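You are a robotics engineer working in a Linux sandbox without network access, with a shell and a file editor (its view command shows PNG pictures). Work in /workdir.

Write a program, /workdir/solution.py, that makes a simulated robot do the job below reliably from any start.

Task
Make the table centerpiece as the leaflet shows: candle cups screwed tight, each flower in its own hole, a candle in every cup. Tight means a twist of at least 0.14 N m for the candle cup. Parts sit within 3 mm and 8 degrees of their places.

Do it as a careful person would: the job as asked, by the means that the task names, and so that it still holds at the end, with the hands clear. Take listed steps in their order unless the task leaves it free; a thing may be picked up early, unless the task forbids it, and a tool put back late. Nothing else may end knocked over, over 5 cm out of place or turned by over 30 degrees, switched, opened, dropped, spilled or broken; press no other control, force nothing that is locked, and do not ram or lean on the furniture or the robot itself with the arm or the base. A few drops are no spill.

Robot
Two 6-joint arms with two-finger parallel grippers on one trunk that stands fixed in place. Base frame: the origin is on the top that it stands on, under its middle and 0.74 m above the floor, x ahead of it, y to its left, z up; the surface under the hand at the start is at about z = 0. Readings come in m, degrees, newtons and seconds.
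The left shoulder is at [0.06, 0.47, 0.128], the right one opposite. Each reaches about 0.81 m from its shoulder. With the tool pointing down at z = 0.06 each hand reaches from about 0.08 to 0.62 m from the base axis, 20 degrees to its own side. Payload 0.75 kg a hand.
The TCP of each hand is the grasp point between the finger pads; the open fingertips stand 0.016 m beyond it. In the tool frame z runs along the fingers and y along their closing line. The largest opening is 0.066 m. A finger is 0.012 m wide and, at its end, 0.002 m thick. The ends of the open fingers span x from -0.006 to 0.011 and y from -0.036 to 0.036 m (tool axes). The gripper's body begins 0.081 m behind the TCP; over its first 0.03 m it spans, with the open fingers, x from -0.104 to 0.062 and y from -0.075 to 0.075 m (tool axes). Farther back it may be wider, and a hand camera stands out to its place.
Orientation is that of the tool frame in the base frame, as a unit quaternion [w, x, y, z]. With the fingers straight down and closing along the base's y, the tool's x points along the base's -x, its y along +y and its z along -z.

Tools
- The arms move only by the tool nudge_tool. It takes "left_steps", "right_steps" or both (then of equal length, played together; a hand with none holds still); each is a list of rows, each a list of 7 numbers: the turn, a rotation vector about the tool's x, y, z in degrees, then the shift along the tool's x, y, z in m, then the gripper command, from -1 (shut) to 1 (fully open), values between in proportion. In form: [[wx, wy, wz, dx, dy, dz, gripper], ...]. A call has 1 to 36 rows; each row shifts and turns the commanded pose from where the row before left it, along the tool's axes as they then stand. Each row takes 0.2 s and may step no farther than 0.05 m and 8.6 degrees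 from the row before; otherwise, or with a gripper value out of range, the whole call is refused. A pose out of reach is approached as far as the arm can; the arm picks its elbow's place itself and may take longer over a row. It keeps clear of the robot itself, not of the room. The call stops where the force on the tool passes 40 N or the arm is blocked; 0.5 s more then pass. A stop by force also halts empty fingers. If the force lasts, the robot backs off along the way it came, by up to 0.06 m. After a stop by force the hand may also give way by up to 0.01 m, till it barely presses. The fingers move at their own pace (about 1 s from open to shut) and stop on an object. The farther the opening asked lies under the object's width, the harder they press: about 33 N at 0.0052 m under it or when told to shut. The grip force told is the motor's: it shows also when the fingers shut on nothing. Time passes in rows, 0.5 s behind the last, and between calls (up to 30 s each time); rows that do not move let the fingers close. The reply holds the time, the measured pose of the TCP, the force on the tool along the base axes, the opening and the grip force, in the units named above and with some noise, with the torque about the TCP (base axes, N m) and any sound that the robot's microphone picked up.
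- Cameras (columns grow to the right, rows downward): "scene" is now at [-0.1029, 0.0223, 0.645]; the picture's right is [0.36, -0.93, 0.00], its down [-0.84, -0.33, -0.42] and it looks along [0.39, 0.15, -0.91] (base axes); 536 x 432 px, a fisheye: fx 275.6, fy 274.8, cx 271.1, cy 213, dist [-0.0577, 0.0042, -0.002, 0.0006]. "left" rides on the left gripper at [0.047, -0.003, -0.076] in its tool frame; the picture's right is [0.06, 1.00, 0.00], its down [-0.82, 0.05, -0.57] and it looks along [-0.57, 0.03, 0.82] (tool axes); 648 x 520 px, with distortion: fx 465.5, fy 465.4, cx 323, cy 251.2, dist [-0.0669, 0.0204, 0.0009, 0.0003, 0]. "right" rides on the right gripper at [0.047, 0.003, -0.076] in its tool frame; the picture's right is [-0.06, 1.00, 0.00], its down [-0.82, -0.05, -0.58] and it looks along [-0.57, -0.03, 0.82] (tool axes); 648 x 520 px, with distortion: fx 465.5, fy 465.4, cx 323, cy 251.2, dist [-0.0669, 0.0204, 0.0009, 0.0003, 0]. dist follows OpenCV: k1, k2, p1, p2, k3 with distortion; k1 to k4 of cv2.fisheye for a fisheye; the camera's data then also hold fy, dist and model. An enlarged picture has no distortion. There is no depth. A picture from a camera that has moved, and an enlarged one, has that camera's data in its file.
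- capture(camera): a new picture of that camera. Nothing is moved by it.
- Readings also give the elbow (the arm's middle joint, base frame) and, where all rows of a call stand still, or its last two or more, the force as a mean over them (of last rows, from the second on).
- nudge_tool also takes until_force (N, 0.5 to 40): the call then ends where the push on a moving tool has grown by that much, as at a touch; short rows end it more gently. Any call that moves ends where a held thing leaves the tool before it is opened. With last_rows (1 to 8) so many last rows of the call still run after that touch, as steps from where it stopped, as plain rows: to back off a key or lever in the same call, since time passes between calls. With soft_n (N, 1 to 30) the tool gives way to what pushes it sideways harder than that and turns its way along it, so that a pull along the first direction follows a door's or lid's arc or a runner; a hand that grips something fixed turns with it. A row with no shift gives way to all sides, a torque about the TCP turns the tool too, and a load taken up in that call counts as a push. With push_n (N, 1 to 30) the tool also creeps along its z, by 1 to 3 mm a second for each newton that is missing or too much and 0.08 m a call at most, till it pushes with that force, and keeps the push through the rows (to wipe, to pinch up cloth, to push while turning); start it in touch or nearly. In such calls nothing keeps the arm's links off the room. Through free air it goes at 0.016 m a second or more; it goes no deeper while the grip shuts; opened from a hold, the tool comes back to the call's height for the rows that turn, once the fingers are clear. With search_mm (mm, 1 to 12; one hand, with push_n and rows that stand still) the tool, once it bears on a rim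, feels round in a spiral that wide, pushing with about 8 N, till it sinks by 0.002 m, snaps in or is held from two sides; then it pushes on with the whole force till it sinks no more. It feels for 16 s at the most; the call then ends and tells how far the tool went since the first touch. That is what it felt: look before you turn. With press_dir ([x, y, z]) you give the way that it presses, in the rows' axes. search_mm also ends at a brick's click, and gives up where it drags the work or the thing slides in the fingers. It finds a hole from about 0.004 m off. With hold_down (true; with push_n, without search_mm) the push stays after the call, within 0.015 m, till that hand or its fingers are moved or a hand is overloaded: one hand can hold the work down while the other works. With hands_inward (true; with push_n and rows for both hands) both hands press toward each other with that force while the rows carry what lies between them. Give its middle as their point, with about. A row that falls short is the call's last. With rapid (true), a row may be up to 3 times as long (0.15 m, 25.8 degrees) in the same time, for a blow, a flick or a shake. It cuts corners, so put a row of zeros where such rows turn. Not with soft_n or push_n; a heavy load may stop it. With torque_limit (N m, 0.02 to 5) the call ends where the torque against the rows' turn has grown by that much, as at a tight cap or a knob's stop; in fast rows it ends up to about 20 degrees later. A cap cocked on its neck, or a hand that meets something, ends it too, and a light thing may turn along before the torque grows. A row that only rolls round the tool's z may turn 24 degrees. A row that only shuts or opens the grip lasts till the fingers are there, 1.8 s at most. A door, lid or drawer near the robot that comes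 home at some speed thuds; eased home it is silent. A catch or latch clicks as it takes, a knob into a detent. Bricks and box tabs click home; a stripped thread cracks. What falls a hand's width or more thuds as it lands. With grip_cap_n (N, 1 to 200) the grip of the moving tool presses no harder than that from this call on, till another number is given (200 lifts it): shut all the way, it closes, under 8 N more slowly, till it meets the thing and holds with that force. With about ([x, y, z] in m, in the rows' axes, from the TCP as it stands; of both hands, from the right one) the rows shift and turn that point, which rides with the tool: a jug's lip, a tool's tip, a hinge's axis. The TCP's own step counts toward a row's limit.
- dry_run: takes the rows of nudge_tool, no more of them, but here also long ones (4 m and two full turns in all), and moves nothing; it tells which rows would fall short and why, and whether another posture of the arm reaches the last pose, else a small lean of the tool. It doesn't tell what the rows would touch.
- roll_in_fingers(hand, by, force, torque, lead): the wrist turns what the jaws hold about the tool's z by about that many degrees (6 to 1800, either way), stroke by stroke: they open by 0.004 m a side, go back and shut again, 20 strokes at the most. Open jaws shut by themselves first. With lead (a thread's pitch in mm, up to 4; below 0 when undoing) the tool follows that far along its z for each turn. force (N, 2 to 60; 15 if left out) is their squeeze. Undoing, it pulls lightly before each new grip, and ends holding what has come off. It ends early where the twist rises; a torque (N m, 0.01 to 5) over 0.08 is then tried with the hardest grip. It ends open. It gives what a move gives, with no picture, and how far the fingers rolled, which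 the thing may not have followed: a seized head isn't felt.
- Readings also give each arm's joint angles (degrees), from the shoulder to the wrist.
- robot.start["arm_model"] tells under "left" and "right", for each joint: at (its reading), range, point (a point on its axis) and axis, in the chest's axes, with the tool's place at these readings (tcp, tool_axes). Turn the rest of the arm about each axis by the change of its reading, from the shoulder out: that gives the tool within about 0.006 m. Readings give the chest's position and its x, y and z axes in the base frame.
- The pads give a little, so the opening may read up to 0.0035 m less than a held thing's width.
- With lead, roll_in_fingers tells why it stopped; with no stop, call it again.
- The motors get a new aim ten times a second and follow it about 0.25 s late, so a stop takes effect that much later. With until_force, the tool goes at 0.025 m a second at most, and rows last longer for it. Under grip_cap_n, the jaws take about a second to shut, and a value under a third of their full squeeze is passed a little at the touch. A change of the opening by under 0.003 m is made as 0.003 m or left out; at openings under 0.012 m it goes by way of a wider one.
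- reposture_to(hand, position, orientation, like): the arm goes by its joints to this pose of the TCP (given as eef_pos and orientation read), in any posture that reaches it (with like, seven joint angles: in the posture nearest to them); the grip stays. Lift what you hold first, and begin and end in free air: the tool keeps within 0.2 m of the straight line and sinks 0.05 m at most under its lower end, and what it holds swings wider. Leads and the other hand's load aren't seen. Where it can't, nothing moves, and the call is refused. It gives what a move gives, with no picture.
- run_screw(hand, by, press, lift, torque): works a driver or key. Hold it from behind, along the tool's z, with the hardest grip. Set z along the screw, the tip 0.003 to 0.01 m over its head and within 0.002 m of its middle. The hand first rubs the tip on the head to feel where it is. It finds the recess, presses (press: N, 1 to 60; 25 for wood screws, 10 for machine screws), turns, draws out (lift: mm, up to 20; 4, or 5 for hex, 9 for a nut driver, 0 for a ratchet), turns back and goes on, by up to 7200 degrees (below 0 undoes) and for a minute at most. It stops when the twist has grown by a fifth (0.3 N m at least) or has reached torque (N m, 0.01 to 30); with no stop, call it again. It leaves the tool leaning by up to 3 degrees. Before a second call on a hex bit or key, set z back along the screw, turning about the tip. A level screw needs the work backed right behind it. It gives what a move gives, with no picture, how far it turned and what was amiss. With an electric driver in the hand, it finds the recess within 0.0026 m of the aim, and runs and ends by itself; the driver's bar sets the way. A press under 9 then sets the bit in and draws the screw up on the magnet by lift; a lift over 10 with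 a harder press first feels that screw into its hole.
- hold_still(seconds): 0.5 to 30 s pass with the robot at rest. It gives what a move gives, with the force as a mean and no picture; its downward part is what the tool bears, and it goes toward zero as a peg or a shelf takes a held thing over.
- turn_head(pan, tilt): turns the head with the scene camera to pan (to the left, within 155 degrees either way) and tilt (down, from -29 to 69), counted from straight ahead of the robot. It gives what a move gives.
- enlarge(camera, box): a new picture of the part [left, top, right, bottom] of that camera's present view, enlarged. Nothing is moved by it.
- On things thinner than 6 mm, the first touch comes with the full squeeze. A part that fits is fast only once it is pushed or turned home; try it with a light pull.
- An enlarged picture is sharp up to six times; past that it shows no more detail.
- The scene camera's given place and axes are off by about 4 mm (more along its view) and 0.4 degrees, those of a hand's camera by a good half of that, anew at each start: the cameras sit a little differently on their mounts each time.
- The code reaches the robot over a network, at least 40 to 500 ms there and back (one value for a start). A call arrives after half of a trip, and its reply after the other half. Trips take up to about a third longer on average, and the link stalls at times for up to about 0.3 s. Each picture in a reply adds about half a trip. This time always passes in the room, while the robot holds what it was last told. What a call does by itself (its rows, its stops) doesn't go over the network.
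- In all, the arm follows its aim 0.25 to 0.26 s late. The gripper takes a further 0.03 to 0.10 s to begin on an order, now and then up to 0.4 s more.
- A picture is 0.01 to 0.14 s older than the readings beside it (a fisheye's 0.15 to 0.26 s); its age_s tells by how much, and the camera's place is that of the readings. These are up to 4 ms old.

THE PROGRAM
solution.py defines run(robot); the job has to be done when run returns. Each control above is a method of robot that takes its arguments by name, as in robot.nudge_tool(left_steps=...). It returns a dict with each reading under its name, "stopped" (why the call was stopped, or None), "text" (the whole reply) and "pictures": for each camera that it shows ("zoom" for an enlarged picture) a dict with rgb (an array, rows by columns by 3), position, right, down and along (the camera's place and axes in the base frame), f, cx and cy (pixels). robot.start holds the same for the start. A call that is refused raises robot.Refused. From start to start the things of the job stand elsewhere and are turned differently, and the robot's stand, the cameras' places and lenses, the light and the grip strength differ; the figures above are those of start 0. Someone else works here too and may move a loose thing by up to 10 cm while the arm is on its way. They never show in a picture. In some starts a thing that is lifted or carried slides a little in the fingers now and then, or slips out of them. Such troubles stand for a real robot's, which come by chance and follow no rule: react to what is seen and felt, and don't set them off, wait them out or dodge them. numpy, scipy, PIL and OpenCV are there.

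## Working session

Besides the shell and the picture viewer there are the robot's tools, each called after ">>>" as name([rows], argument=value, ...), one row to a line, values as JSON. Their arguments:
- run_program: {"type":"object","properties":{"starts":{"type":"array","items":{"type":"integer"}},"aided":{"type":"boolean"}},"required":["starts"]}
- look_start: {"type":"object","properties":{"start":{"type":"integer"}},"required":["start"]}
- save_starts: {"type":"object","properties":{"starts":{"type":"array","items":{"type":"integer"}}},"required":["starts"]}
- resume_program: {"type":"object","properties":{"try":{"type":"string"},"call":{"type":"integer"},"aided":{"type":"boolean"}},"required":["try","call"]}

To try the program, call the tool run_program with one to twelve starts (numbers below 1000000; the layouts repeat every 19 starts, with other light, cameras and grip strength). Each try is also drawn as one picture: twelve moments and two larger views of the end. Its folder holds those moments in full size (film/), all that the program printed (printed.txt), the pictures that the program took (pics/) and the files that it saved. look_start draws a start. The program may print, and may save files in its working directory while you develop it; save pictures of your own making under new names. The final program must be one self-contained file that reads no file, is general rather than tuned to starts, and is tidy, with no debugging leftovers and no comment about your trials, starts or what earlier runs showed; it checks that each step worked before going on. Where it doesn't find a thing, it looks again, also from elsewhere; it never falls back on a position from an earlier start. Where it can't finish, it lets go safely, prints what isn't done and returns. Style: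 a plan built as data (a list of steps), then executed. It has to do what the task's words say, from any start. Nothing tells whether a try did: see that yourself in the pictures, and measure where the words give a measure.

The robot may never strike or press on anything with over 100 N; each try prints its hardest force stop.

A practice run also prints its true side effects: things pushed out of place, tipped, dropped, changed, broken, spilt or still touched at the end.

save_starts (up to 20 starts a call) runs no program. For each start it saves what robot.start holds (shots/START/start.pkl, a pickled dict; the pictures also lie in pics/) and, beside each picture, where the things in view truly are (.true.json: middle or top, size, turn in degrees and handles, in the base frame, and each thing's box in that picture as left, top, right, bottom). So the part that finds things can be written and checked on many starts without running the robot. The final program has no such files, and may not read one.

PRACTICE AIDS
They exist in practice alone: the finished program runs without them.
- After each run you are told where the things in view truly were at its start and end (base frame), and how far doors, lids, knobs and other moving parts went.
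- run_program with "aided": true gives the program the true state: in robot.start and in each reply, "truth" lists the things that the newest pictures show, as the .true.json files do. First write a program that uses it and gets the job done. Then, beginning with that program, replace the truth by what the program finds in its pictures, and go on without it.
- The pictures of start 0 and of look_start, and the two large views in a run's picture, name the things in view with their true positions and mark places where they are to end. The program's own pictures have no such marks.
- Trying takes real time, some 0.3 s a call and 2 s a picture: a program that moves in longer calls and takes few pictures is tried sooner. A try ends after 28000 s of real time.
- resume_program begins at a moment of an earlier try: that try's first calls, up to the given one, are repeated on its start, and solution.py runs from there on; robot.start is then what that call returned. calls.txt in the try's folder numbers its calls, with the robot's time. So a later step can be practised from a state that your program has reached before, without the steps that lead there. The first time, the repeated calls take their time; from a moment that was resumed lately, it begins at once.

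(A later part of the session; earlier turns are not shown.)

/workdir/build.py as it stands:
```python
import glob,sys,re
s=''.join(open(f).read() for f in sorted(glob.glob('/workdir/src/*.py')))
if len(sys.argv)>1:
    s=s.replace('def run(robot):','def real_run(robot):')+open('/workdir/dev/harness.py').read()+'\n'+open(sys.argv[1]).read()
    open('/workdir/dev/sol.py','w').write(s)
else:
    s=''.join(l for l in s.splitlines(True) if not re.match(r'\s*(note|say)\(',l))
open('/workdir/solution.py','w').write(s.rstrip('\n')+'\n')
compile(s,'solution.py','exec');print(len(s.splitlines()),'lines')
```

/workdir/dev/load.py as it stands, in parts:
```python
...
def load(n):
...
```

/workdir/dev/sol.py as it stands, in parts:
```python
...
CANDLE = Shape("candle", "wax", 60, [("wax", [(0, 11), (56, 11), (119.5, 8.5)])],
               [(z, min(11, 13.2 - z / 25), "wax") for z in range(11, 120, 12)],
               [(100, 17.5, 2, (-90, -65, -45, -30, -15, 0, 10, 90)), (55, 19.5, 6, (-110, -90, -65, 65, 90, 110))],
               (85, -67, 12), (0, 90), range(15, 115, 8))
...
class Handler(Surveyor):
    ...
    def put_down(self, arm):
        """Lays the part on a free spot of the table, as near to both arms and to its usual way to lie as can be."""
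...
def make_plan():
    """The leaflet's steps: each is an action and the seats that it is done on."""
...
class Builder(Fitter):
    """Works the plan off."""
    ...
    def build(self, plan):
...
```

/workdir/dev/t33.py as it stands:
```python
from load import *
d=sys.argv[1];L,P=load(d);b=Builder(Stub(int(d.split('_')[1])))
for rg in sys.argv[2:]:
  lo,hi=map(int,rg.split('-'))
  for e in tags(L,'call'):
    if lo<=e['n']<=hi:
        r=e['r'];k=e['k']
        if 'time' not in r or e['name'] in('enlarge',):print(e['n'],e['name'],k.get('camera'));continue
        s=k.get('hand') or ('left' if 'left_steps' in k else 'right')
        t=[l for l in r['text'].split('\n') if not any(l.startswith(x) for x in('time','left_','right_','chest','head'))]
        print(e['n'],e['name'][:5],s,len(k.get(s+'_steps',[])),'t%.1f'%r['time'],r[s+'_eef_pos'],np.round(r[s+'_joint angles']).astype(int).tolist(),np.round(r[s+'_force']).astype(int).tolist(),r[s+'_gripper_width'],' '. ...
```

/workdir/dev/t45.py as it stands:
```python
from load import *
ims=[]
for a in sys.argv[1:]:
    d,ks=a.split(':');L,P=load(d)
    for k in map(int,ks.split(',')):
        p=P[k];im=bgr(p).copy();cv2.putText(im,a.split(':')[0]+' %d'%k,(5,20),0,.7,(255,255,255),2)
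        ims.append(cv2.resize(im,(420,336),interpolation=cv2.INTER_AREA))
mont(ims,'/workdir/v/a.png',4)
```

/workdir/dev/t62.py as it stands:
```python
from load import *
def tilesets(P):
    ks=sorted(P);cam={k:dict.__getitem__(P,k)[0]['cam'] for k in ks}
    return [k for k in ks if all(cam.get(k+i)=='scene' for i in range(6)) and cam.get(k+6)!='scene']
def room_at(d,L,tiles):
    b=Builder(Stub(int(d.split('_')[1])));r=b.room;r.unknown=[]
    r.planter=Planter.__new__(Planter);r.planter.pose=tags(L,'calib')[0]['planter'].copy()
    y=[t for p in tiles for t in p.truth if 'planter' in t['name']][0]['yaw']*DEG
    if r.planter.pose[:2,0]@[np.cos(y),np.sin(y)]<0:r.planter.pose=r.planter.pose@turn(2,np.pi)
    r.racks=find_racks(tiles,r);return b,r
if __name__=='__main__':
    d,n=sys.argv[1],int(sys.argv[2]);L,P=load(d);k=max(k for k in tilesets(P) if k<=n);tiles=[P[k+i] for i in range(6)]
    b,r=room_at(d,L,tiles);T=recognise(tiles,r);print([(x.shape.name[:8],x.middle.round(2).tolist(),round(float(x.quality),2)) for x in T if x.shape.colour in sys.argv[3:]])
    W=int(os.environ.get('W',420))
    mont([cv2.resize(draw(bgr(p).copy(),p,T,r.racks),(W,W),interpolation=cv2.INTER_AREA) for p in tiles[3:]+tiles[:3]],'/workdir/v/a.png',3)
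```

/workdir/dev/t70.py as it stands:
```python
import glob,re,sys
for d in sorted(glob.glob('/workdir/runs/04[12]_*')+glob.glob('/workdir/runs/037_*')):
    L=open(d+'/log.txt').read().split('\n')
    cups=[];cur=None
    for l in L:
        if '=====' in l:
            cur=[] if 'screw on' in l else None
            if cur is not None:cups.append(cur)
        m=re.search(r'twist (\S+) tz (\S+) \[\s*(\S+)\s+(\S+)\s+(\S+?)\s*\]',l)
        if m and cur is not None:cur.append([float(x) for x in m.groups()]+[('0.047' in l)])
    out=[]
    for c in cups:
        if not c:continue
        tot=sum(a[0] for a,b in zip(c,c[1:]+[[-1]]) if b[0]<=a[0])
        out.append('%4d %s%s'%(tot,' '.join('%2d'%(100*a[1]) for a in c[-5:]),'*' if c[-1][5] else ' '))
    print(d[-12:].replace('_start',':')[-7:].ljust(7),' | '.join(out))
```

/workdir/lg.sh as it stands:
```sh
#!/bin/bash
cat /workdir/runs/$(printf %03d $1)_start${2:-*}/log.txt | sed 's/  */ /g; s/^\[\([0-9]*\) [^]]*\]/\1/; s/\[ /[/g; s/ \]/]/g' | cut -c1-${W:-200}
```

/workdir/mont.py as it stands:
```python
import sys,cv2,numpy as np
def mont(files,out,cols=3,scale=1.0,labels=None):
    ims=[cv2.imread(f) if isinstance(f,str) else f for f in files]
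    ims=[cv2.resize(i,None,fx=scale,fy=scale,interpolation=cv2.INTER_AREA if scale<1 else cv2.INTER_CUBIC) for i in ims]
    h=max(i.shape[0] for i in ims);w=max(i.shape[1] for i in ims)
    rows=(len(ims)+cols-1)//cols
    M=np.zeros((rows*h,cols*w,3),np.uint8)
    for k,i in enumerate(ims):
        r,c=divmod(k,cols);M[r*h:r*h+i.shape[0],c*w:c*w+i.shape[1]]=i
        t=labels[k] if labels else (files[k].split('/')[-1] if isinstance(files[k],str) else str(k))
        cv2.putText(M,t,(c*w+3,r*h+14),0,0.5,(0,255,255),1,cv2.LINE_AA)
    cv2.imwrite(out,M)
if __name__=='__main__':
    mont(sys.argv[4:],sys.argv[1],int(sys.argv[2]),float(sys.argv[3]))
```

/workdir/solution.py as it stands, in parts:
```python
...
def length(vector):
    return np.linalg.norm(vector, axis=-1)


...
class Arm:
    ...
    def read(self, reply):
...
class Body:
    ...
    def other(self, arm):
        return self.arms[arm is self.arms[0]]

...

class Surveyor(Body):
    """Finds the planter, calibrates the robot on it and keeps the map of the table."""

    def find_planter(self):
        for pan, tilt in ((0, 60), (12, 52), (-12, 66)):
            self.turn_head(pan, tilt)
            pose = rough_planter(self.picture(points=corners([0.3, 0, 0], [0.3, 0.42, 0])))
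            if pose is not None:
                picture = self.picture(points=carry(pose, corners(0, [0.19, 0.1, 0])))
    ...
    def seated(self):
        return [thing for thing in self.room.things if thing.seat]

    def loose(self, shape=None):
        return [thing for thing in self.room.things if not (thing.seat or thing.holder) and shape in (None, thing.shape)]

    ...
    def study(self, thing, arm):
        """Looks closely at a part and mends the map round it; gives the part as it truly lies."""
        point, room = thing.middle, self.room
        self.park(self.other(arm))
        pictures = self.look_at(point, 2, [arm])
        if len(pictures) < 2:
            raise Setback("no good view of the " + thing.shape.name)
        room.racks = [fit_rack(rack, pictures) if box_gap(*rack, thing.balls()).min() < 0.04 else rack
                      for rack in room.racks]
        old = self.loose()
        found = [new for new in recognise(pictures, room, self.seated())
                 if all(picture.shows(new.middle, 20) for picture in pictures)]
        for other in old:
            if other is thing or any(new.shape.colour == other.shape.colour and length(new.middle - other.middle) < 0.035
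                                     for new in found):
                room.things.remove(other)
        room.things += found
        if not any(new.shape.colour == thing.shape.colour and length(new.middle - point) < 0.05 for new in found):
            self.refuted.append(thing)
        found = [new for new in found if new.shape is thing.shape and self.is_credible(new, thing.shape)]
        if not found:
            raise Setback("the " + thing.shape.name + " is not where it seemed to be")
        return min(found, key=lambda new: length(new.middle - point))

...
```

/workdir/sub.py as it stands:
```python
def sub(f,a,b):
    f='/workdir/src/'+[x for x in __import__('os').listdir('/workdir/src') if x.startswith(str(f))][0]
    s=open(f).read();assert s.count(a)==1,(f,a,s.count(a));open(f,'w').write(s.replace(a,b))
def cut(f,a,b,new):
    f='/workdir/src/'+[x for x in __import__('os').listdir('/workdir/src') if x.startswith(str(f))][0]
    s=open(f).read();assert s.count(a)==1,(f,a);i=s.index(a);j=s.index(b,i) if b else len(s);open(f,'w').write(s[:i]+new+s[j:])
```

```bash
cd /workdir; python3 - <<'E'
from sub import *
sub(70,'''        return [thing for thing in self.room.things if not (thing.seat or thing.holder) and shape in (None, thing.shape)]''','''        return [thing for thing in self.room.things
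                if not (thing.seat or thing.holder) and shape in (None, thing.shape)]''')
sub(70,'''            if other is thing or any(new.shape.colour == other.shape.colour and length(new.middle - other.middle) < 0.035
                                     for new in found):''','''            if other is thing or any(same_colour_near(new, other, 0.035) for new in found):''')
sub(70,'''        if not any(new.shape.colour == thing.shape.colour and length(new.middle - point) < 0.05 for new in found):''','''        if not any(same_colour_near(new, thing, 0.05) for new in found):''')
sub(70,'''class Surveyor(Body):''','''def same_colour_near(a, b, distance):
    return a.shape.colour == b.shape.colour and length(a.middle - b.middle) < distance


class Surveyor(Body):''')
E
python3 build.py; cat > dev/lint.py <<'E'
import ast,re,builtins,collections,symtable
s=open('/workdir/solution.py').read();t=ast.parse(s)
words=collections.Counter(re.findall(r'\w+',s))
defs=[n.name for n in ast.walk(t) if isinstance(n,(ast.FunctionDef,ast.ClassDef))]+[n.id for n in ast.walk(t) if isinstance(n,ast.Name) and isinstance(n.ctx,ast.Store)]+[n.attr for n in ast.walk(t) if isinstance(n,ast.Attribute) and isinstance(n.ctx,ast.Store)]+[a.asname or a.name for n in ast.walk(t) if isinstance(n,(ast.Import,ast.ImportFrom)) for a in n.names]
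print('once:',sorted({d for d in defs if words[d]<2}))
loads={n.attr for n in ast.walk(t) if isinstance(n,ast.Attribute) and isinstance(n.ctx,ast.Load)}
print('attr never read:',{n.attr for n in ast.walk(t) if isinstance(n,ast.Attribute) and isinstance(n.ctx,ast.Store)}-loads)
for f in ast.walk(t):
    if isinstance(f,ast.FunctionDef):
        st={n.id for n in ast.walk(f) if isinstance(n,ast.Name) and isinstance(n.ctx,ast.Store)}|{a.arg for a in f.args.args}
        ld={n.id for n in ast.walk(f) if isinstance(n,ast.Name) and isinstance(n.ctx,ast.Load)}
        u=st-ld-{'_','self'}
        if u:print('unused in',f.name,u)
top=symtable.symtable(s,'s','exec');G={x.get_name() for x in top.get_symbols() if x.is_assigned() or x.is_imported() or x.is_namespace()}
def walk(T):
    for x in T.get_symbols():
        if x.is_global() and x.is_referenced() and x.get_name() not in G and not hasattr(builtins,x.get_name()):print('undefined',T.get_name(),x.get_name())
    for c in T.get_children():walk(c)
walk(top)
print('long',[i+1 for i,l in enumerate(s.split('\n')) if len(l)>120 or l!=l.rstrip()])
E
python3 dev/lint.py; grep -n "#" solution.py | grep -v "# ------" | cut -c1-170
```

```text
2208 lines
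once: []
attr never read: set()
long []
102:FINGER_BALLS = MM * np.array(  # x, z and radius; they touch the finger's inner face
106:PALM_BALLS = MM * np.array(  # x, y, z and radius: rail, camera, motor, bracket, wrist
110:ARM_DOUBT = np.array(  # how far the joint readings, the camera's mount and the arm's base may be off
112:USUAL_LAG = DEG * np.array([  # command minus reading by joint: plain, by direction, by reach, by both
115:SURE_PLAY = np.array([0.45, 0.9, 0.8, 0.3, 0.6, 0.4])  # the share of that lag that a short step has to take up
116:SLIP = DEG * np.array([0.06, 0.12, 0.2, 0.1, 0.15, 0.1])  # how far a short step may go wrong
550:LEVELS = MM * np.array([0, 8, 20, 32, 45, 64, 85])  # table, hole in a rack, another part, rack, moss, in and on a cup
770:    if colour == "amber":  # moss and wood take that colour in glare
901:FLOWER_RACK, CANDLE_RACK = (0.088, 0.061), (0.083, 0.022)  # half of their length and width
998:        self.unknown = [(shift([0.4, 0, 0]), np.array([0.4, 0.7, 0.14])),  # kept clear of till the table is mapped
1001:        self.stands = []  # where a candle has been stood on the table
1078:        self.sought = []  # where parts have been gone for; a place that failed is tried again last
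1079:        self.refuted = []  # parts that the head's camera seemed to show and a close look did not
1080:        self.pushed = []  # where racks or the planter stood when they were pushed
1081:        self.whim = 0.0  # how much worse than the best a choice may be; it grows while tries fail
1420:        if len(candles) < len(STUDS):  # in glare a candle hardly shows, so any hole of its rack may hold one
1509:LEEWAY = 0.016  # how much wider than a part the fingers open round it
1510:PUSH, SWEEP = 0.017, 0.04  # how far a rack or a part is moved to make room for the fingers
1564:                short = np.maximum(MM - (balls[..., 2] - balls[..., 3]).min(1), 0)  # keeps the fingertips off the table
1828:FREE_TWIST, TIGHT_TWIST = 0.11, 0.27  # N m as read; the wrist's own friction is part of them
1829:LEAD = 1.5 * MM  # of the studs' thread
1830:RELAY_COST = 3.0  # of one hand starting a cup on its stud for the other to tighten
1831:TIGHT_SPOT = 5.0  # a pick that adds more cost than this is better not tried as the part lies
1841:    base: "Seat" = None  # the seat that has to be filled first
1843:    tried: bool = False  # whether a part has been brought here since the last look
1884:        costs += 0.6 * np.maximum(np.cos(q[:, 2] - arm.crook), 0)  # a folded arm is steadier
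2112:FLOWER_ROWS = [ROSE, HYDRANGEA, MARIGOLD, HYDRANGEA, ROSE,  # along the bow
2176:            except Exception as setback:  # whatever it was, the hands have to get clear
```

```bash
cd /workdir; cat > dev/exp15.py <<'E'
LIMIT=6000
MAXSET=14
def main(robot):
    b=Builder(robot);plan=make_plan()
    p=robot.start["truth"];pl=[t for t in p if 'planter' in t['name']][0]
    if abs(pl['centre'][0]-.353)<.01 and abs(pl['centre'][1]-.031)<.01:
        plan=[plan[0],plan[3],plan[5],("check",plan[3][1]+plan[5][1])]
    else:
        plan=[plan[0],plan[5],("check",plan[5][1])]
        put=b.put_in;seen=set()
        def put_in(arm,seat):
            if seat.shape is CANDLE and seat not in seen:
                seen.add(seat);b.put_down(arm);return False
            return put(arm,seat)
        b.put_in=put_in
    b.build(plan)
    print([s.name for _,S in plan for s in S if not s.done])
E
python3 build.py dev/exp15.py; cd dev; cat t66.py | head -30; grep -l candle_holes *.py | grep -v sol.py
```

```text
2334 lines
# regression: all studies of recorded runs, new recognise vs the pose used in that run
from t62 import *
import re,time
from multiprocessing import Pool
def job(d):
    L,P=load(d);out=[];TS=tilesets(P)
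    for m in re.finditer(r'^\[(\d+) [^]]*\] pick (\w+(?: cup)?) \[([^]]*)\] tilt (\d+) q ([\d.]+)',open(rundir(d)+'/log.txt').read(),re.M):
        n=int(m[1]);c=np.array(m[3].split(),float);k=max(k for k in TS if k<=n)
        tiles=[P[k+i] for i in range(6)];b,r=room_at(d,L,tiles);hand=[P[j] for j in sorted(P) if k+5<j<=n][-2:]
        r.racks=[fit_rack(x,hand) if box_gap(*x,np.append(c,.03)[None]).min()<.04 else x for x in r.racks]
        t0=time.time();F=[x for x in recognise(hand,r) if all(p.shows(x.middle,20) for p in hand)];dt=time.time()-t0
        t=min(F,key=lambda x:length(x.middle-c),default=None)
        T=[x for p in hand+tiles for x in p.truth if x['name'] in SH]
        ghosts=[(x.shape.name,round(float(x.quality),2),x.middle.round(2).tolist()) for x in F if x.shape is not CUP and not any(SH[y['name']] is x.shape and length(np.array(y['centre'])-x.middle)<.05 for y in T)]
        ghosts+=[(x.shape.name,round(float(x.quality),2),x.middle.round(2).tolist()) for x in F if x.shape is CUP and x.quality<.6]
        out.append((d,n,m[2],float(m[5]),int(m[4]),t and (t.shape.name,round(float(t.quality),2),int(np.arccos(t.pose[2,2])/DEG),round(length(t.middle-c)*1e3,1)),dt,ghosts))
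    return out
if __name__=='__main__':
    R=sum(Pool(2).map(job,sys.argv[1:]),[])
    for x in R:
        if not x[5] or x[5][0]!=x[2] or x[5][3]>2 or abs(x[5][2]-x[4])>6 or x[5][1]<x[3]-.1 or x[7]:print(*x[:6],x[7])
    print(len(R),np.percentile([x[6] for x in R],[50,90,100]))
```

```bash
cd /workdir/dev; timeout 550 python3 t66.py 42_119 42_29 2>&1 | tail
```

```text
42_119 741 hydrangea 0.89 90 ('hydrangea', 0.89, 90, np.float64(0.7)) [('candle', 0.43, [0.58, 0.19, 0.01]), ('candle', 0.47, [0.58, 0.1, 0.02])]
32 [0.838  2.3154 2.9575]
```

>>> run_program(starts=[119,100,50,51,52], aided=true)

```text
start 119: the program ran to its end; ended at 1569 s after 892 calls; force stops 0; side effects: none; picture: runs/043_start119/film.png
truly, at the start (base frame, m): moss planter middle [0.353, 0.031, 0.028], turned -89.0 degrees; rose pick middle [0.524, 0.277, 0.013], turned -147.0 degrees; marigold pick middle [0.208, -0.12, 0.019], turned 159.0 degrees; hydrangea pick middle [0.497, 0.148, 0.02], turned 86.0 degrees; marigold pick middle [0.352, 0.281, 0.018], turned 15.0 degrees; rose pick middle [0.223, -0.223, 0.013], turned -13.0 degrees; rose pick middle [0.15, 0.069, 0.013], turned -7.0 degrees; hydrangea pick middle [0.559, -0.208, 0.02], turned -111.0 degrees; marigold pick middle [0.347, 0.5, 0.019], turned -47.0 degrees; hydrangea pick middle [0.549, -0.315, 0.02], turned 24.0 degrees; rose pick middle [0.454, -0.218, 0.013], turned -166.0 degrees; taper candle middle [0.41, 0.408, 0.071], turned -90.0 degrees; taper candle middle [0.41, 0.348, 0.071], turned -90.0 degrees; taper candle middle [0.411, 0.288, 0.071], turned -90.0 degrees; candle cup middle [0.123, -0.329, 0.02], turned -6.0 degrees; candle cup middle [0.139, -0.201, 0.02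], turned -3.0 degrees
truly, at the end (base frame, m): moss planter middle [0.352, 0.032, 0.028], turned -89.0 degrees; rose pick middle [0.524, 0.277, 0.013], turned -147.0 degrees; marigold pick middle [0.404, -0.035, 0.055], turned -158.0 degrees; hydrangea pick middle [0.497, 0.148, 0.02], turned 86.0 degrees; marigold pick middle [0.401, 0.101, 0.055], turned 2.0 degrees; rose pick middle [0.223, -0.223, 0.013], turned -13.0 degrees; rose pick middle [0.149, 0.069, 0.013], turned -7.0 degrees; hydrangea pick middle [0.559, -0.208, 0.02], turned -111.0 degrees; marigold pick middle [0.302, 0.031, 0.055], turned -178.0 degrees; hydrangea pick middle [0.549, -0.315, 0.02], turned 24.0 degrees; rose pick middle [0.454, -0.218, 0.013], turned -166.0 degrees; taper candle middle [0.35, 0.133, 0.126], turned -117.0 degrees; taper candle middle [0.352, 0.031, 0.126], turned -118.0 degrees; taper candle middle [0.355, -0.07, 0.126], turned -178.0 degrees; candle cup middle [0.355, -0.07, 0.066], turned 108.0 degrees; candle cup middle [0.35, 0.134, 0.066], turned 102.0 degrees
Setback: no clear way for the right arm
[]

start 100: the program ran to its end; ended at 1386 s after 847 calls; force stops 0; side effects: none; picture: runs/043_start100/film.png
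truly, at the start (base frame, m): moss planter middle [0.353, 0.031, 0.028], turned -89.0 degrees; rose pick middle [0.524, 0.277, 0.013], turned -147.0 degrees; marigold pick middle [0.208, -0.12, 0.019], turned 159.0 degrees; hydrangea pick middle [0.497, 0.148, 0.02], turned 86.0 degrees; marigold pick middle [0.352, 0.281, 0.018], turned 15.0 degrees; rose pick middle [0.223, -0.223, 0.013], turned -13.0 degrees; rose pick middle [0.15, 0.069, 0.013], turned -7.0 degrees; hydrangea pick middle [0.559, -0.208, 0.02], turned -111.0 degrees; marigold pick middle [0.347, 0.5, 0.019], turned -47.0 degrees; hydrangea pick middle [0.549, -0.315, 0.02], turned 24.0 degrees; rose pick middle [0.454, -0.218, 0.013], turned -166.0 degrees; taper candle middle [0.41, 0.408, 0.071], turned -90.0 degrees; taper candle middle [0.41, 0.348, 0.071], turned -90.0 degrees; taper candle middle [0.411, 0.288, 0.071], turned -90.0 degrees; candle cup middle [0.123, -0.329, 0.02], turned -6.0 degrees; candle cup middle [0.139, -0.201, 0.02], turned -3.0 degrees
truly, at the end (base frame, m): moss planter middle [0.353, 0.031, 0.028], turned -89.0 degrees; rose pick middle [0.524, 0.277, 0.013], turned -147.0 degrees; marigold pick middle [0.404, -0.036, 0.055], turned -152.0 degrees; hydrangea pick middle [0.497, 0.148, 0.02], turned 86.0 degrees; marigold pick middle [0.402, 0.101, 0.055], turned -27.0 degrees; rose pick middle [0.223, -0.223, 0.013], turned -13.0 degrees; rose pick middle [0.149, 0.069, 0.013], turned -7.0 degrees; hydrangea pick middle [0.559, -0.208, 0.02], turned -111.0 degrees; marigold pick middle [0.303, 0.031, 0.055], turned -44.0 degrees; hydrangea pick middle [0.549, -0.315, 0.02], turned 24.0 degrees; rose pick middle [0.454, -0.218, 0.013], turned -166.0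 degrees; taper candle middle [0.351, 0.133, 0.126], turned -118.0 degrees; taper candle middle [0.352, 0.031, 0.126], turned -135.0 degrees; taper candle middle [0.354, -0.071, 0.126], turned 119.0 degrees; candle cup middle [0.355, -0.071, 0.066], turned 114.0 degrees; candle cup middle [0.351, 0.133, 0.066], turned 103.0 degrees
[]

start 50: the program ran to its end; ended at 1121 s after 577 calls; force stops 0; side effects: none; picture: runs/043_start50/film.png
truly, at the start (base frame, m): moss planter middle [0.346, -0.011, 0.028], turned -93.0 degrees; rose pick middle [0.519, 0.073, 0.013], turned -83.0 degrees; marigold pick middle [0.409, -0.285, 0.019], turned -172.0 degrees; hydrangea pick middle [0.303, 0.467, 0.02], turned -21.0 degrees; marigold pick middle [0.51, -0.016, 0.019], turned -48.0 degrees; rose pick middle [0.497, -0.208, 0.013], turned 47.0 degrees; rose pick middle [0.537, 0.365, 0.013], turned -170.0 degrees; hydrangea pick middle [0.439, -0.37, 0.02], turned 89.0 degrees; marigold pick middle [0.538, 0.226, 0.019], turned -175.0 degrees; hydrangea pick middle [0.255, -0.483, 0.02], turned -49.0 degrees; rose pick middle [0.103, -0.098, 0.013], turned -89.0 degrees; taper candle middle [0.446, 0.331, 0.071], turned -105.0 degrees; taper candle middle [0.43, 0.273, 0.071], turned -105.0 degrees; taper candle middle [0.414, 0.215, 0.071], turned -105.0 degrees; candle cup middle [0.415, -0.529, 0.02], turned -19.0 degrees; candle cup middle [0.151, -0.342, 0.02], turned 73.0 degrees
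truly, at the end (base frame, m): moss planter middle [0.346, -0.011, 0.028], turned -93.0 degrees; rose pick middle [0.519, 0.073, 0.013], turned -83.0 degrees; marigold pick middle [0.409, -0.285, 0.019], turned -172.0 degrees; hydrangea pick middle [0.303, 0.467, 0.02], turned -21.0 degrees; marigold pick middle [0.51, -0.016, 0.019], turned -48.0 degrees; rose pick middle [0.497, -0.208, 0.013], turned 47.0 degrees; rose pick middle [0.539, 0.365, 0.013], turned -170.0 degrees; hydrangea pick middle [0.439, -0.37, 0.02], turned 89.0 degrees; marigold pick middle [0.538, 0.226, 0.019], turned -175.0 degrees; hydrangea pick middle [0.255, -0.483, 0.02], turned -49.0 degrees; rose pick middle [0.103, -0.099, 0.013], turned -89.0 degrees; taper candle middle [0.346, -0.011, 0.126], turned -34.0 degrees; taper candle middle [0.341, -0.113, 0.126], turned 12.0 degrees; taper candle middle [0.351, 0.092, 0.126], turned 163.0 degrees; candle cup middle [0.346, -0.011, 0.066], turned -157.0 degrees; candle cup middle [0.341, -0.113, 0.066], turned -153.0 degrees
[]

start 51: the program ran to its end; ended at 1475 s after 725 calls; force stops 0; side effects: none; picture: runs/043_start51/film.png
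truly, at the start (base frame, m): moss planter middle [0.36, -0.023, 0.028], turned -3.0 degrees; rose pick middle [0.168, 0.333, 0.013], turned -167.0 degrees; marigold pick middle [0.413, -0.459, 0.019], turned 62.0 degrees; hydrangea pick middle [0.323, 0.155, 0.02], turned 63.0 degrees; marigold pick middle [0.424, 0.147, 0.019], turned 81.0 degrees; rose pick middle [0.275, -0.448, 0.012], turned -65.0 degrees; rose pick middle [0.438, 0.381, 0.013], turned -51.0 degrees; hydrangea pick middle [0.432, -0.29, 0.02], turned 65.0 degrees; marigold pick middle [0.196, 0.124, 0.019], turned 164.0 degrees; hydrangea pick middle [0.188, -0.335, 0.02], turned -1.0 degrees; rose pick middle [0.101, -0.261, 0.013], turned 56.0 degrees; taper candle middle [0.504, 0.233, 0.071], turned -87.0 degrees; taper candle middle [0.507, 0.174, 0.071], turned -87.0 degrees; taper candle middle [0.511, 0.114, 0.071], turned -87.0 degrees; candle cup middle [0.514, -0.278, 0.02], turned 97.0 degrees; candle cup middle [0.494, -0.378, 0.02], turned -98.0 degrees
truly, at the end (base frame, m): moss planter middle [0.359, -0.023, 0.028], turned -3.0 degrees; rose pick middle [0.168, 0.333, 0.013], turned -167.0 degrees; marigold pick middle [0.413, -0.459, 0.019], turned 62.0 degrees; hydrangea pick middle [0.376, 0.188, 0.02], turned -148.0 degrees; marigold pick middle [0.424, 0.147, 0.019], turned 81.0 degrees; rose pick middle [0.275, -0.448, 0.012], turned -65.0 degrees; rose pick middle [0.438, 0.381, 0.013], turned -51.0 degrees; hydrangea pick middle [0.432, -0.29, 0.02], turned 65.0 degrees; marigold pick middle [0.213, 0.178, 0.033], turned -142.0 degrees; hydrangea pick middle [0.188, -0.335, 0.02], turned -1.0 degrees; rose pick middle [0.101, -0.261, 0.013], turned 56.0 degrees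; taper candle middle [0.461, -0.029, 0.126], turned -8.0 degrees; taper candle middle [0.257, -0.018, 0.126], turned -76.0 degrees; taper candle middle [0.359, -0.024, 0.126], turned -47.0 degrees; candle cup middle [0.359, -0.023, 0.066], turned -118.0 degrees; candle cup middle [0.461, -0.029, 0.066], turned 14.0 degrees
Setback: the candle is not seen well in the fingers
Setback: stopped in row 9 (right hand): the held thing left the tool; the commanded pose is now the measured one
Setback: the candle did not go in
[]

start 52: the program ran to its end; ended at 1242 s after 695 calls; force stops 0; side effects: none; picture: runs/043_start52/film.png
truly, at the start (base frame, m): moss planter middle [0.346, 0.039, 0.028], turned -93.0 degrees; rose pick middle [0.188, -0.054, 0.013], turned -149.0 degrees; marigold pick middle [0.569, -0.38, 0.019], turned -67.0 degrees; hydrangea pick middle [0.62, 0.294, 0.02], turned 128.0 degrees; marigold pick middle [0.249, 0.426, 0.04], turned 134.0 degrees; rose pick middle [0.503, -0.049, 0.013], turned 1.0 degrees; rose pick middle [0.052, 0.195, 0.013], turned 105.0 degrees; hydrangea pick middle [0.066, -0.244, 0.02], turned -89.0 degrees; marigold pick middle [0.198, 0.032, 0.019], turned 93.0 degrees; hydrangea pick middle [0.252, -0.182, 0.019], turned -70.0 degrees; rose pick middle [0.487, -0.268, 0.013], turned -68.0 degrees; taper candle middle [0.419, 0.402, 0.071], turned -91.0 degrees; taper candle middle [0.418, 0.342, 0.071], turned -91.0 degrees; taper candle middle [0.417, 0.282, 0.071], turned -91.0 degrees; candle cup middle [0.282, -0.446, 0.02], turned -108.0 degrees; candle cup middle [0.475, -0.46, 0.02], turned 156.0 degrees
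truly, at the end (base frame, m): moss planter middle [0.344, 0.04, 0.028], turned -93.0 degrees; rose pick middle [0.188, -0.054, 0.013], turned -149.0 degrees; marigold pick middle [0.39, -0.031, 0.055], turned -141.0 degrees; hydrangea pick middle [0.62, 0.294, 0.02], turned 128.0 degrees; marigold pick middle [0.398, 0.104, 0.055], turned -130.0 degrees; rose pick middle [0.503, -0.049, 0.013], turned 1.0 degrees; rose pick middle [0.052, 0.195, 0.013], turned 105.0 degrees; hydrangea pick middle [0.066, -0.244, 0.02], turned -89.0 degrees; marigold pick middle [0.294, 0.042, 0.055], turned -157.0 degrees; hydrangea pick middle [0.252, -0.182, 0.019], turned -70.0 degrees; rose pick middle [0.487, -0.268, 0.013], turned -68.0 degrees; taper candle middle [0.339, -0.062, 0.126], turned -63.0 degrees; taper candle middle [0.344, 0.039, 0.126], turned -140.0 degrees; taper candle middle [0.35, 0.142, 0.126], turned -107.0 degrees; candle cup middle [0.35, 0.142, 0.066], turned 150.0 degrees; candle cup middle [0.338, -0.062, 0.066], turned -77.0 degrees
[]
```

```bash
cd /workdir; for s in 119 100 50 51; do echo "== $s"; W=130 ./lg.sh 43 $s | grep "SETBACK\|STOPPED\|SOUND\|LOST\|push\|put down\|in the way\|pick candle \[\|pick marigold" | grep -v "torque grew"; done; cd dev; sed -i "s#glob.glob('/workdir/runs/04\[12\]_\*')+glob.glob('/workdir/runs/037_\*')#glob.glob('/workdir/runs/0'+sys.argv[1]+'_*')#" t70.py; python3 t70.py 43
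```

```text
== 119
386 pick marigold [0.209 -0.102 0.019] tilt 90 q 0.8 right 0.025 90 cost 1.68 open 0.029 TRUTH d[-6.4 -1.7 -0.1] tilt 90/90.5
437 SETBACK no clear way for the right arm
456 push [0.275 0.323 -0.] [-0.027 0.001 -0.] left [0.355 0.403 0.032] cost 2.2328033672730383
478 pick marigold [0.329 0.484 0.017] tilt 90 q 0.84 left 0.025 -115 cost 1.59 open 0.029 TRUTH d[-2.2 -2.4 -1.7] tilt 90/90.4
543 push [0.266 0.323 -0.] [-0.027 -0.001 0.] left [0.34 0.409 0.032] cost 2.141511585189125
568 in the way candle [0.407 0.285 0.068] 4.357336578676262 20
572 pick candle [0.406 0.285 0.069] tilt 0 q 0.92 left 0.1 0 cost 0.0 open 0.0335 TRUTH d[-4.9 -3.3 0.1] tilt 0/0.5
582 put down candle [0.219 -0.002 0.04] tilt 0
602 push [0.406 0.343 -0.] [0.027 -0. 0.] left [0.364 0.295 0.034] cost 1.5426497154845673
634 pick marigold [0.353 0.258 0.018] tilt 90 q 0.78 left 0.025 90 cost 4.84 open 0.029 TRUTH d[-4.6 -2.5 -0.4] tilt 90/89.7
753 pick candle [0.218 -0.002 0.06] tilt 0 q 0.89 right 0.1 0 cost 0.38 open 0.0335 TRUTH d[-6.1 -1.8 -0.2] tilt 0/0.1
795 pick candle [0.42 0.344 0.069] tilt 0 q 0.95 left 0.1 10 cost 0.49 open 0.0335 TRUTH d[-3.1 -2.7 0.] tilt 0/0.1
837 pick candle [0.411 0.404 0.068] tilt 0 q 0.91 left 0.1 0 cost 0.22 open 0.0335 TRUTH d[-3.8 -3.1 -0.1] tilt 0/0.2
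== 100
418 pick marigold [0.209 -0.102 0.017] tilt 90 q 0.83 right 0.025 90 cost 1.68 open 0.029 TRUTH d[-6.8 -2. -1.5] tilt 90/90.3
475 pick marigold [0.33 0.482 0.017] tilt 89 q 0.81 left 0.025 90 cost 1.6 open 0.029 TRUTH d[-1.3 -3.5 -2.] tilt 90/89.4
539 push [0.275 0.323 -0.] [-0.027 0.001 0.] left [0.354 0.404 0.032] cost 2.1029987214890458
559 push [0.266 0.321 -0.] [-0.027 -0.001 -0.] left [0.339 0.407 0.032] cost 2.1339545407370775
582 in the way candle [0.407 0.284 0.068] 4.200153969411095 20
586 pick candle [0.407 0.283 0.068] tilt 0 q 0.87 left 0.1 0 cost 0.0 open 0.0335 TRUTH d[-3.9 -4.6 -0.1] tilt 0/0.2
599 put down candle [0.211 0. 0.048] tilt 0
625 pick marigold [0.353 0.257 0.017] tilt 90 q 0.78 left 0.025 90 cost 4.21 open 0.02 TRUTH d[-4.2 -4. -1.2] tilt 90/89.6
718 pick candle [0.211 -0. 0.061] tilt 0 q 0.96 right 0.1 0 cost 0.37 open 0.0335 TRUTH d[-6.2 -2.2 0.] tilt 0/0.0
758 pick candle [0.407 0.344 0.069] tilt 0 q 0.94 left 0.1 10 cost 0.5 open 0.0335 TRUTH d[-2.6 -4.2 0.] tilt 0/0.0
803 pick candle [0.408 0.404 0.069] tilt 0 q 0.93 left 0.1 0 cost 0.23 open 0.0335 TRUTH d[-2.3 -4.2 0.] tilt 0/0.0
== 50
364 pick candle [0.425 0.271 0.069] tilt 0 q 0.88 left 0.1 -45 cost 1.43 open 0.0335 TRUTH d[-4.7 -1.9 0.4] tilt 0/0.1
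373 put down candle [0.137 0.003 0.016] tilt 0
392 pick candle [0.136 0.003 0.061] tilt 0 q 0.95 right 0.1 0 cost 0.25 open 0.0335 TRUTH d[-8.3 -0.1 0.2] tilt 0/0.1
438 pick candle [0.442 0.329 0.069] tilt 0 q 0.89 left 0.1 -30 cost 0.87 open 0.0335 TRUTH d[-4.4 -2.1 0.1] tilt 0/0.1
449 put down candle [0.201 0. 0.08] tilt 0
468 pick candle [0.2 0. 0.061] tilt 0 q 0.97 right 0.1 -15 cost 0.68 open 0.0335 TRUTH d[-7.9 -0.8 0.2] tilt 0/0.1
508 pick candle [0.409 0.213 0.068] tilt 0 q 0.89 left 0.1 0 cost 0.33 open 0.0335 TRUTH d[-5.2 -1.6 -0.2] tilt 0/0.1
516 put down candle [0.177 -0. 0.056] tilt 0
536 pick candle [0.18 -0. 0.061] tilt 0 q 0.86 left 0.1 0 cost 0.33 open 0.0335 TRUTH d[-6.5 -0.3 0.3] tilt 0/0.3
== 51
420 pick candle [0.508 0.171 0.068] tilt 0 q 0.92 left 0.1 10 cost 0.52 open 0.0335 TRUTH d[0.9 -3.4 -0.1] tilt 0/0.1
430 put down candle [0.128 -0.003 0.024] tilt 0
449 pick candle [0.127 -0.003 0.061] tilt 0 q 0.99 right 0.1 10 cost 0.4 open 0.0335 TRUTH d[-0.5 -0.1 0.2] tilt 0/0.1
490 pick candle [0.505 0.231 0.068] tilt 0 q 0.86 left 0.1 -30 cost 0.95 open 0.0335 TRUTH d[0.6 -2.4 -0.3] tilt 0/0.1
501 put down candle [0.134 0.021 0.112] tilt 0
520 pick candle [0.133 0.022 0.061] tilt 0 q 0.99 right 0.1 10 cost 0.66 open 0.0335 TRUTH d[-0.7 -0.2 0.4] tilt 0/0.1
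537 SETBACK the candle is not seen well in the fingers
539 STOPPED row 9 (right hand): the held thing left the tool
539 SETBACK stopped in row 9 (right hand): the held thing left the tool; the commanded pose is now the measured one
540 LOST candle
556 pick candle [0.511 0.11 0.068] tilt 0 q 0.93 left 0.1 -30 cost 0.98 open 0.0335 TRUTH d[-0. -3.8 -0.7] tilt 0/0.1
606 pick candle [0.308 0.129 0.009] tilt 91 q 0.53 left 0.055 90 cost 2.43 open 0.035500000000000004 TRUTH d[-0.8 2.3 -0.7] tilt 9
629 put down candle [0.122 -0.032 0.104] tilt 0
649 pick candle [0.123 -0.033 0.061] tilt 0 q 1.0 right 0.1 -30 cost 1.05 open 0.0335 TRUTH d[-0.7 -0.3 0.4] tilt 0/0.1
690 SETBACK the candle did not go in
043:100 1091 23 27 28 27 51  | 1088 -18 25 27 26 43  | 1128 14 13  3  9 40 
043:119 1092 27 26 24 35 50  | 1116  5  7 11 -24 47  | 1101 21 22 25 28 41 
/043:50 1092 21 23 28 26 44  | 1122 -2 19 26 20 39  | 1098 -1 -7 28 25 42 
/043:51 1122 18 27 24 28 48  | 1096  5  6 -22 28 28  | 1139  8 -5 -14 34 39 
/043:52 1088  1  7 -17 32 31  | 1094 27 23 26 27 31  | 1172  1  6 -32 30 34 
```

```bash
cd /workdir; W=150 ./lg.sh 43 51 | awk '$1>=520 && $1<=541'; W=150 ./lg.sh 43 119 | awk '$1>=420 && $1<=445'; cd dev; python3 - <<'E'
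from load import *
L,P=load('43_51')
print([k for k in P if 520<=k<=550])
E
```

```text
520 pick candle [0.133 0.022 0.061] tilt 0 q 0.99 right 0.1 10 cost 0.66 open 0.0335 TRUTH d[-0.7 -0.2 0.4] tilt 0/0.1
523 hover 1.0 0.99 [-0.359 -0.083 -0.111]
530 shut right candle 0.1 10 w 0.0177 off [-0.612 0.83 0.744]
532 measure right 1 q 0.67 False moved [4. -2.6 10.9] ang 15 w 0.0163 TRUTH d[0.2 3.5 17.2] tilt 1/4.7
537 measure right 2 q 0.51 True moved [-34.4 2.4 -133.4] ang 174 w 0.0155 TRUTH d[25.6 5.7 58.3] tilt 14/120.5
537 SETBACK the candle is not seen well in the fingers
539 STOPPED row 9 (right hand): the held thing left the tool
539 SETBACK stopped in row 9 (right hand): the held thing left the tool; the commanded pose is now the measured one
540 LOST candle
428 enter [0. 0.] [-0.3 0.2 17.1] [2.6 -2.7 -0.9]
429 pattern 0.24 [0 0]
430 down [1.2 1.3 1.7] [-0.51 1.79 8.86] 0.0357
437 SETBACK no clear way for the right arm
442 sits hole 9 2 q 0.90 [0.2 -0.8 -1.7] TRUTH d[-7.2 -3.8 -1.7] tilt 0/0.6
442 ===== put in marigold hole 3
[520, 523, 532, 536, 537, 545, 546, 547, 548, 549, 550]
```

```bash
cd /workdir/dev; python3 t45.py 43_51:523,532,536,537 2>&1 | tail -1; W=0 python3 t33.py 43_51 528-540 | cut -c1-220; W=0 python3 t33.py 43_119 430-439 | cut -c1-220
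```

```text
528 repos right 0 t1098.1 [0.1285, 0.0251, 0.1341] [84, 21, 0, 80, -4, 67, 6] [0, 1, -2] 0.034 
529 nudge right 7 t1100.3 [0.1304, 0.0286, 0.1058] [84, 23, 0, 82, -4, 63, 6] [0, 1, 2] 0.034 
530 nudge right 1 t1102.4 [0.1305, 0.0284, 0.1053] [84, 23, 0, 82, -4, 63, 6] [-1, 0, 6] 0.0177 
531 nudge right 9 t1105.1 [0.1314, 0.0281, 0.1581] [84, 21, 0, 75, -4, 72, 6] [1, 0, -4] 0.0163 
532 enlarge right
533 nudge right 13 t1109.5 [0.1764, 0.0342, 0.2123] [88, 6, 0, 102, -57, 36, 80] [-1, 6, 0] 0.0155 
534 nudge left 1 t1110.6 [0.2569, 0.4738, 0.3062] [1, -29, 0, 102, -2, 106, -41] [1, 0, 0] 0.036 
535 nudge left 23 t1116.1 [0.2491, 0.1072, 0.1819] [36, 12, 0, 110, 70, 82, -123] [0, 1, 2] 0.036 
536 enlarge right
537 enlarge left
538 hold_ right 0 t1119.5 [0.1755, 0.0334, 0.2131] [88, 6, 0, 103, -57, 36, 80] [1, 3, -1] 0.0155 
539 nudge right 9 t1122.2 [0.2038, 0.0129, 0.2282] [77, 6, 0, 90, -12, 48, 75] [0, 0, -3] 0.0 
540 hold_ right 0 t1124.0 [0.2042, 0.0128, 0.2284] [77, 6, 0, 90, -12, 48, 75] [1, -1, 1] 0.0 
430 nudge left 9 t853.8 [0.4021, -0.0384, 0.0837] [56, 37, 0, 68, 1, 48, -4] [-1, 2, 9] 0.0357 
431 nudge left 1 t854.7 [0.4022, -0.0382, 0.0837] [56, 37, 0, 68, 1, 48, -4] [-2, 3, -2] 0.0357 
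432 nudge left 1 t855.8 [0.4021, -0.0381, 0.0838] [56, 37, 0, 68, 1, 48, -4] [-2, 3, -1] 0.0456 
433 repos left 0 t856.7 [0.4022, -0.0382, 0.0841] [56, 37, 0, 67, 1, 48, -4] [-2, 4, -2] 0.0456 
434 nudge left 10 t859.4 [0.4022, -0.0371, 0.1395] [56, 34, 0, 61, 1, 57, -3] [0, 0, -3] 0.0456 
435 nudge right 14 t863.0 [0.3288, -0.1402, 0.2216] [55, -3, 0, 99, -11, 59, -28] [-2, -5, -2] 0.0221 
436 nudge right 1 t864.5 [0.3283, -0.1388, 0.2224] [56, -3, 0, 99, -11, 59, -28] [-3, -4, -3] 0.0659 
437 enlarge right
438 hold_ right 0 t867.6 [0.3287, -0.1384, 0.2229] [55, -3, 0, 99, -11, 59, -28] [-2, -3, -2] 0.0659 
439 nudge right 1 t868.5 [0.3292, -0.1388, 0.2229] [55, -3, 0, 99, -11, 59, -28] [-2, -2, -1] 0.0659 
```

View /workdir/v/a.png

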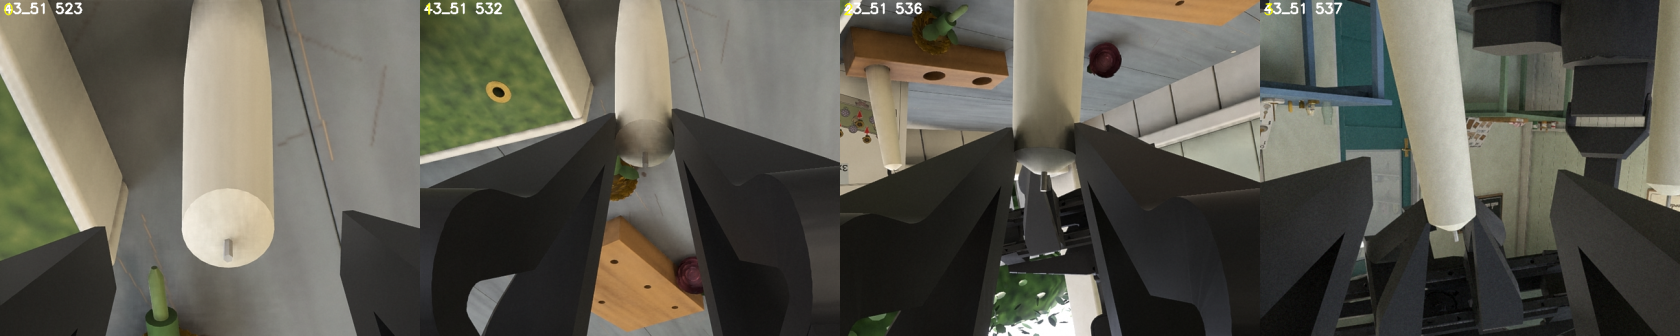

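```bash
cd /workdir; python3 build.py; python3 dev/lint.py; grep -n "say(\|note(\|truth\|traceback\|open(" solution.py; cp solution.py dev/final_v1.py; sed -n '1,22p;2108,2210p' solution.py
```

```text
2208 lines
once: []
attr never read: set()
long []
"""Builds the table centerpiece with two arms.

The leaflet's steps are a list (see make_plan) that is worked off in order. The robot
first calibrates both arms and all cameras on the planter. It then finds each part in
its pictures, picks it up, passes it from hand to hand until it is held the right way
for its seat, measures it in the fingers, fits it, and looks whether it sits.
"""
import copy
import itertools
from contextlib import suppress
from dataclasses import dataclass
from functools import cache, cached_property
from types import SimpleNamespace

import cv2
import numpy as np
from scipy.optimize import least_squares
from scipy.spatial.transform import Rotation

DEG = np.pi / 180
MM = 0.001
UP = np.array([0.0, 0.0, 1.0])


# ---------------------------------------------------------------- the plan

FLOWER_ROWS = [ROSE, HYDRANGEA, MARIGOLD, HYDRANGEA, ROSE,  # along the bow
               ROSE, MARIGOLD, HYDRANGEA, MARIGOLD, ROSE]
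TRIES = 10


def make_plan():
    """The leaflet's steps: each is an action and the seats that it is done on."""
    cups = [Seat(CUP, f"stud {number}", stud + UP * MM, 10 * MM) for number, stud in enumerate(STUDS, 1)]
    flowers = [Seat(shape, f"hole {number}", hole - UP * 23 * MM, 23 * MM)
               for number, (shape, hole) in enumerate(zip(FLOWER_ROWS, HOLES), 1)]
    candles = [Seat(CANDLE, f"cup {number}", cup.place + UP * 17.5 * MM, 22.5 * MM, cup)
               for number, cup in enumerate(cups, 1)]
    return [
        ("screw on", cups),
        ("put in", [seat for seat in flowers if seat.shape is ROSE]),
        ("put in", [seat for seat in flowers if seat.shape is HYDRANGEA]),
        ("put in", [seat for seat in flowers if seat.shape is MARIGOLD]),
        ("check", flowers),
        ("put in", candles),
        ("check", flowers + candles),
    ]


class Builder(Fitter):
    """Works the plan off."""

    def fit(self, seat, slack=0.0022):
        """Gets a part into the seat; gives whether it sits."""
        if seat.tried and self.inspect(seat, slack):
            return True
        for _ in range(10):
            if self.advance(seat):
                return self.inspect(seat, slack)
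        raise Setback("the " + seat.shape.name + " keeps shifting in the fingers")

    def screw_on(self, seat):
        if not self.fit(seat, 0.007):
            return False
        seat.tried = True
        self.tighten(seat)
        sits, seat.tried = self.inspect(seat), True
        return sits

    def check(self, seat):
        """Makes sure that the part still sits, by the head's camera if that shows it; else fits it anew."""
        if seat.done:
            for arm in self.arms:
                self.park(arm)
            self.track_planter()
            if self.sits(seat, [self.picture(points=corners(seat.part.middle, [0.04, 0.04, 0.07]))], 0.003)[1]:
                return True
        seat.done, seat.tried = False, True
        return self.fit(seat)

    def insist(self, action, *arguments):
        """Tries an action till it has worked; gives whether it has."""
        for attempt in range(TRIES):
            self.whim = 0.4 * attempt
            try:
                for arm in self.arms:
                    if arm.held and attempt % 3 == 2:
                        self.put_down(arm)
                if action(*arguments):
                    return True
            except Exception as setback:  # whatever it was, the hands have to get clear
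                print(f"Setback: {setback}")
                with suppress(Exception):
                    self.recover()
        return False

    def in_best_order(self, seats):
        """The seats far from the parts come first, so that no hand has to reach over what is done."""
        supply = np.mean([thing.middle for thing in self.loose(seats[0].shape)] or [np.zeros(3)], 0)
        return sorted(seats, key=lambda seat: -length(self.seat_pose(seat)[:3, 3] - supply))

    def clear_hands(self):
        for arm in self.arms:
            if arm.held:
                self.put_down(arm)
            self.park(arm)
        return True

    def build(self, plan):
        actions = {"screw on": self.screw_on, "put in": self.fit, "check": self.check}
        if self.insist(self.get_ready):
            for action, seats in plan:
                for seat in self.in_best_order(seats):
                    if seat.base is None or seat.base.done:
                        seat.done = self.insist(actions[action], seat)
        self.insist(self.clear_hands)


def run(robot):
    plan = make_plan()
    Builder(robot).build(plan)
    for seat in dict.fromkeys(seat for _, seats in plan for seat in seats if not seat.done):
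        print(f"Not done: {seat.shape.name} in {seat.name}")
```

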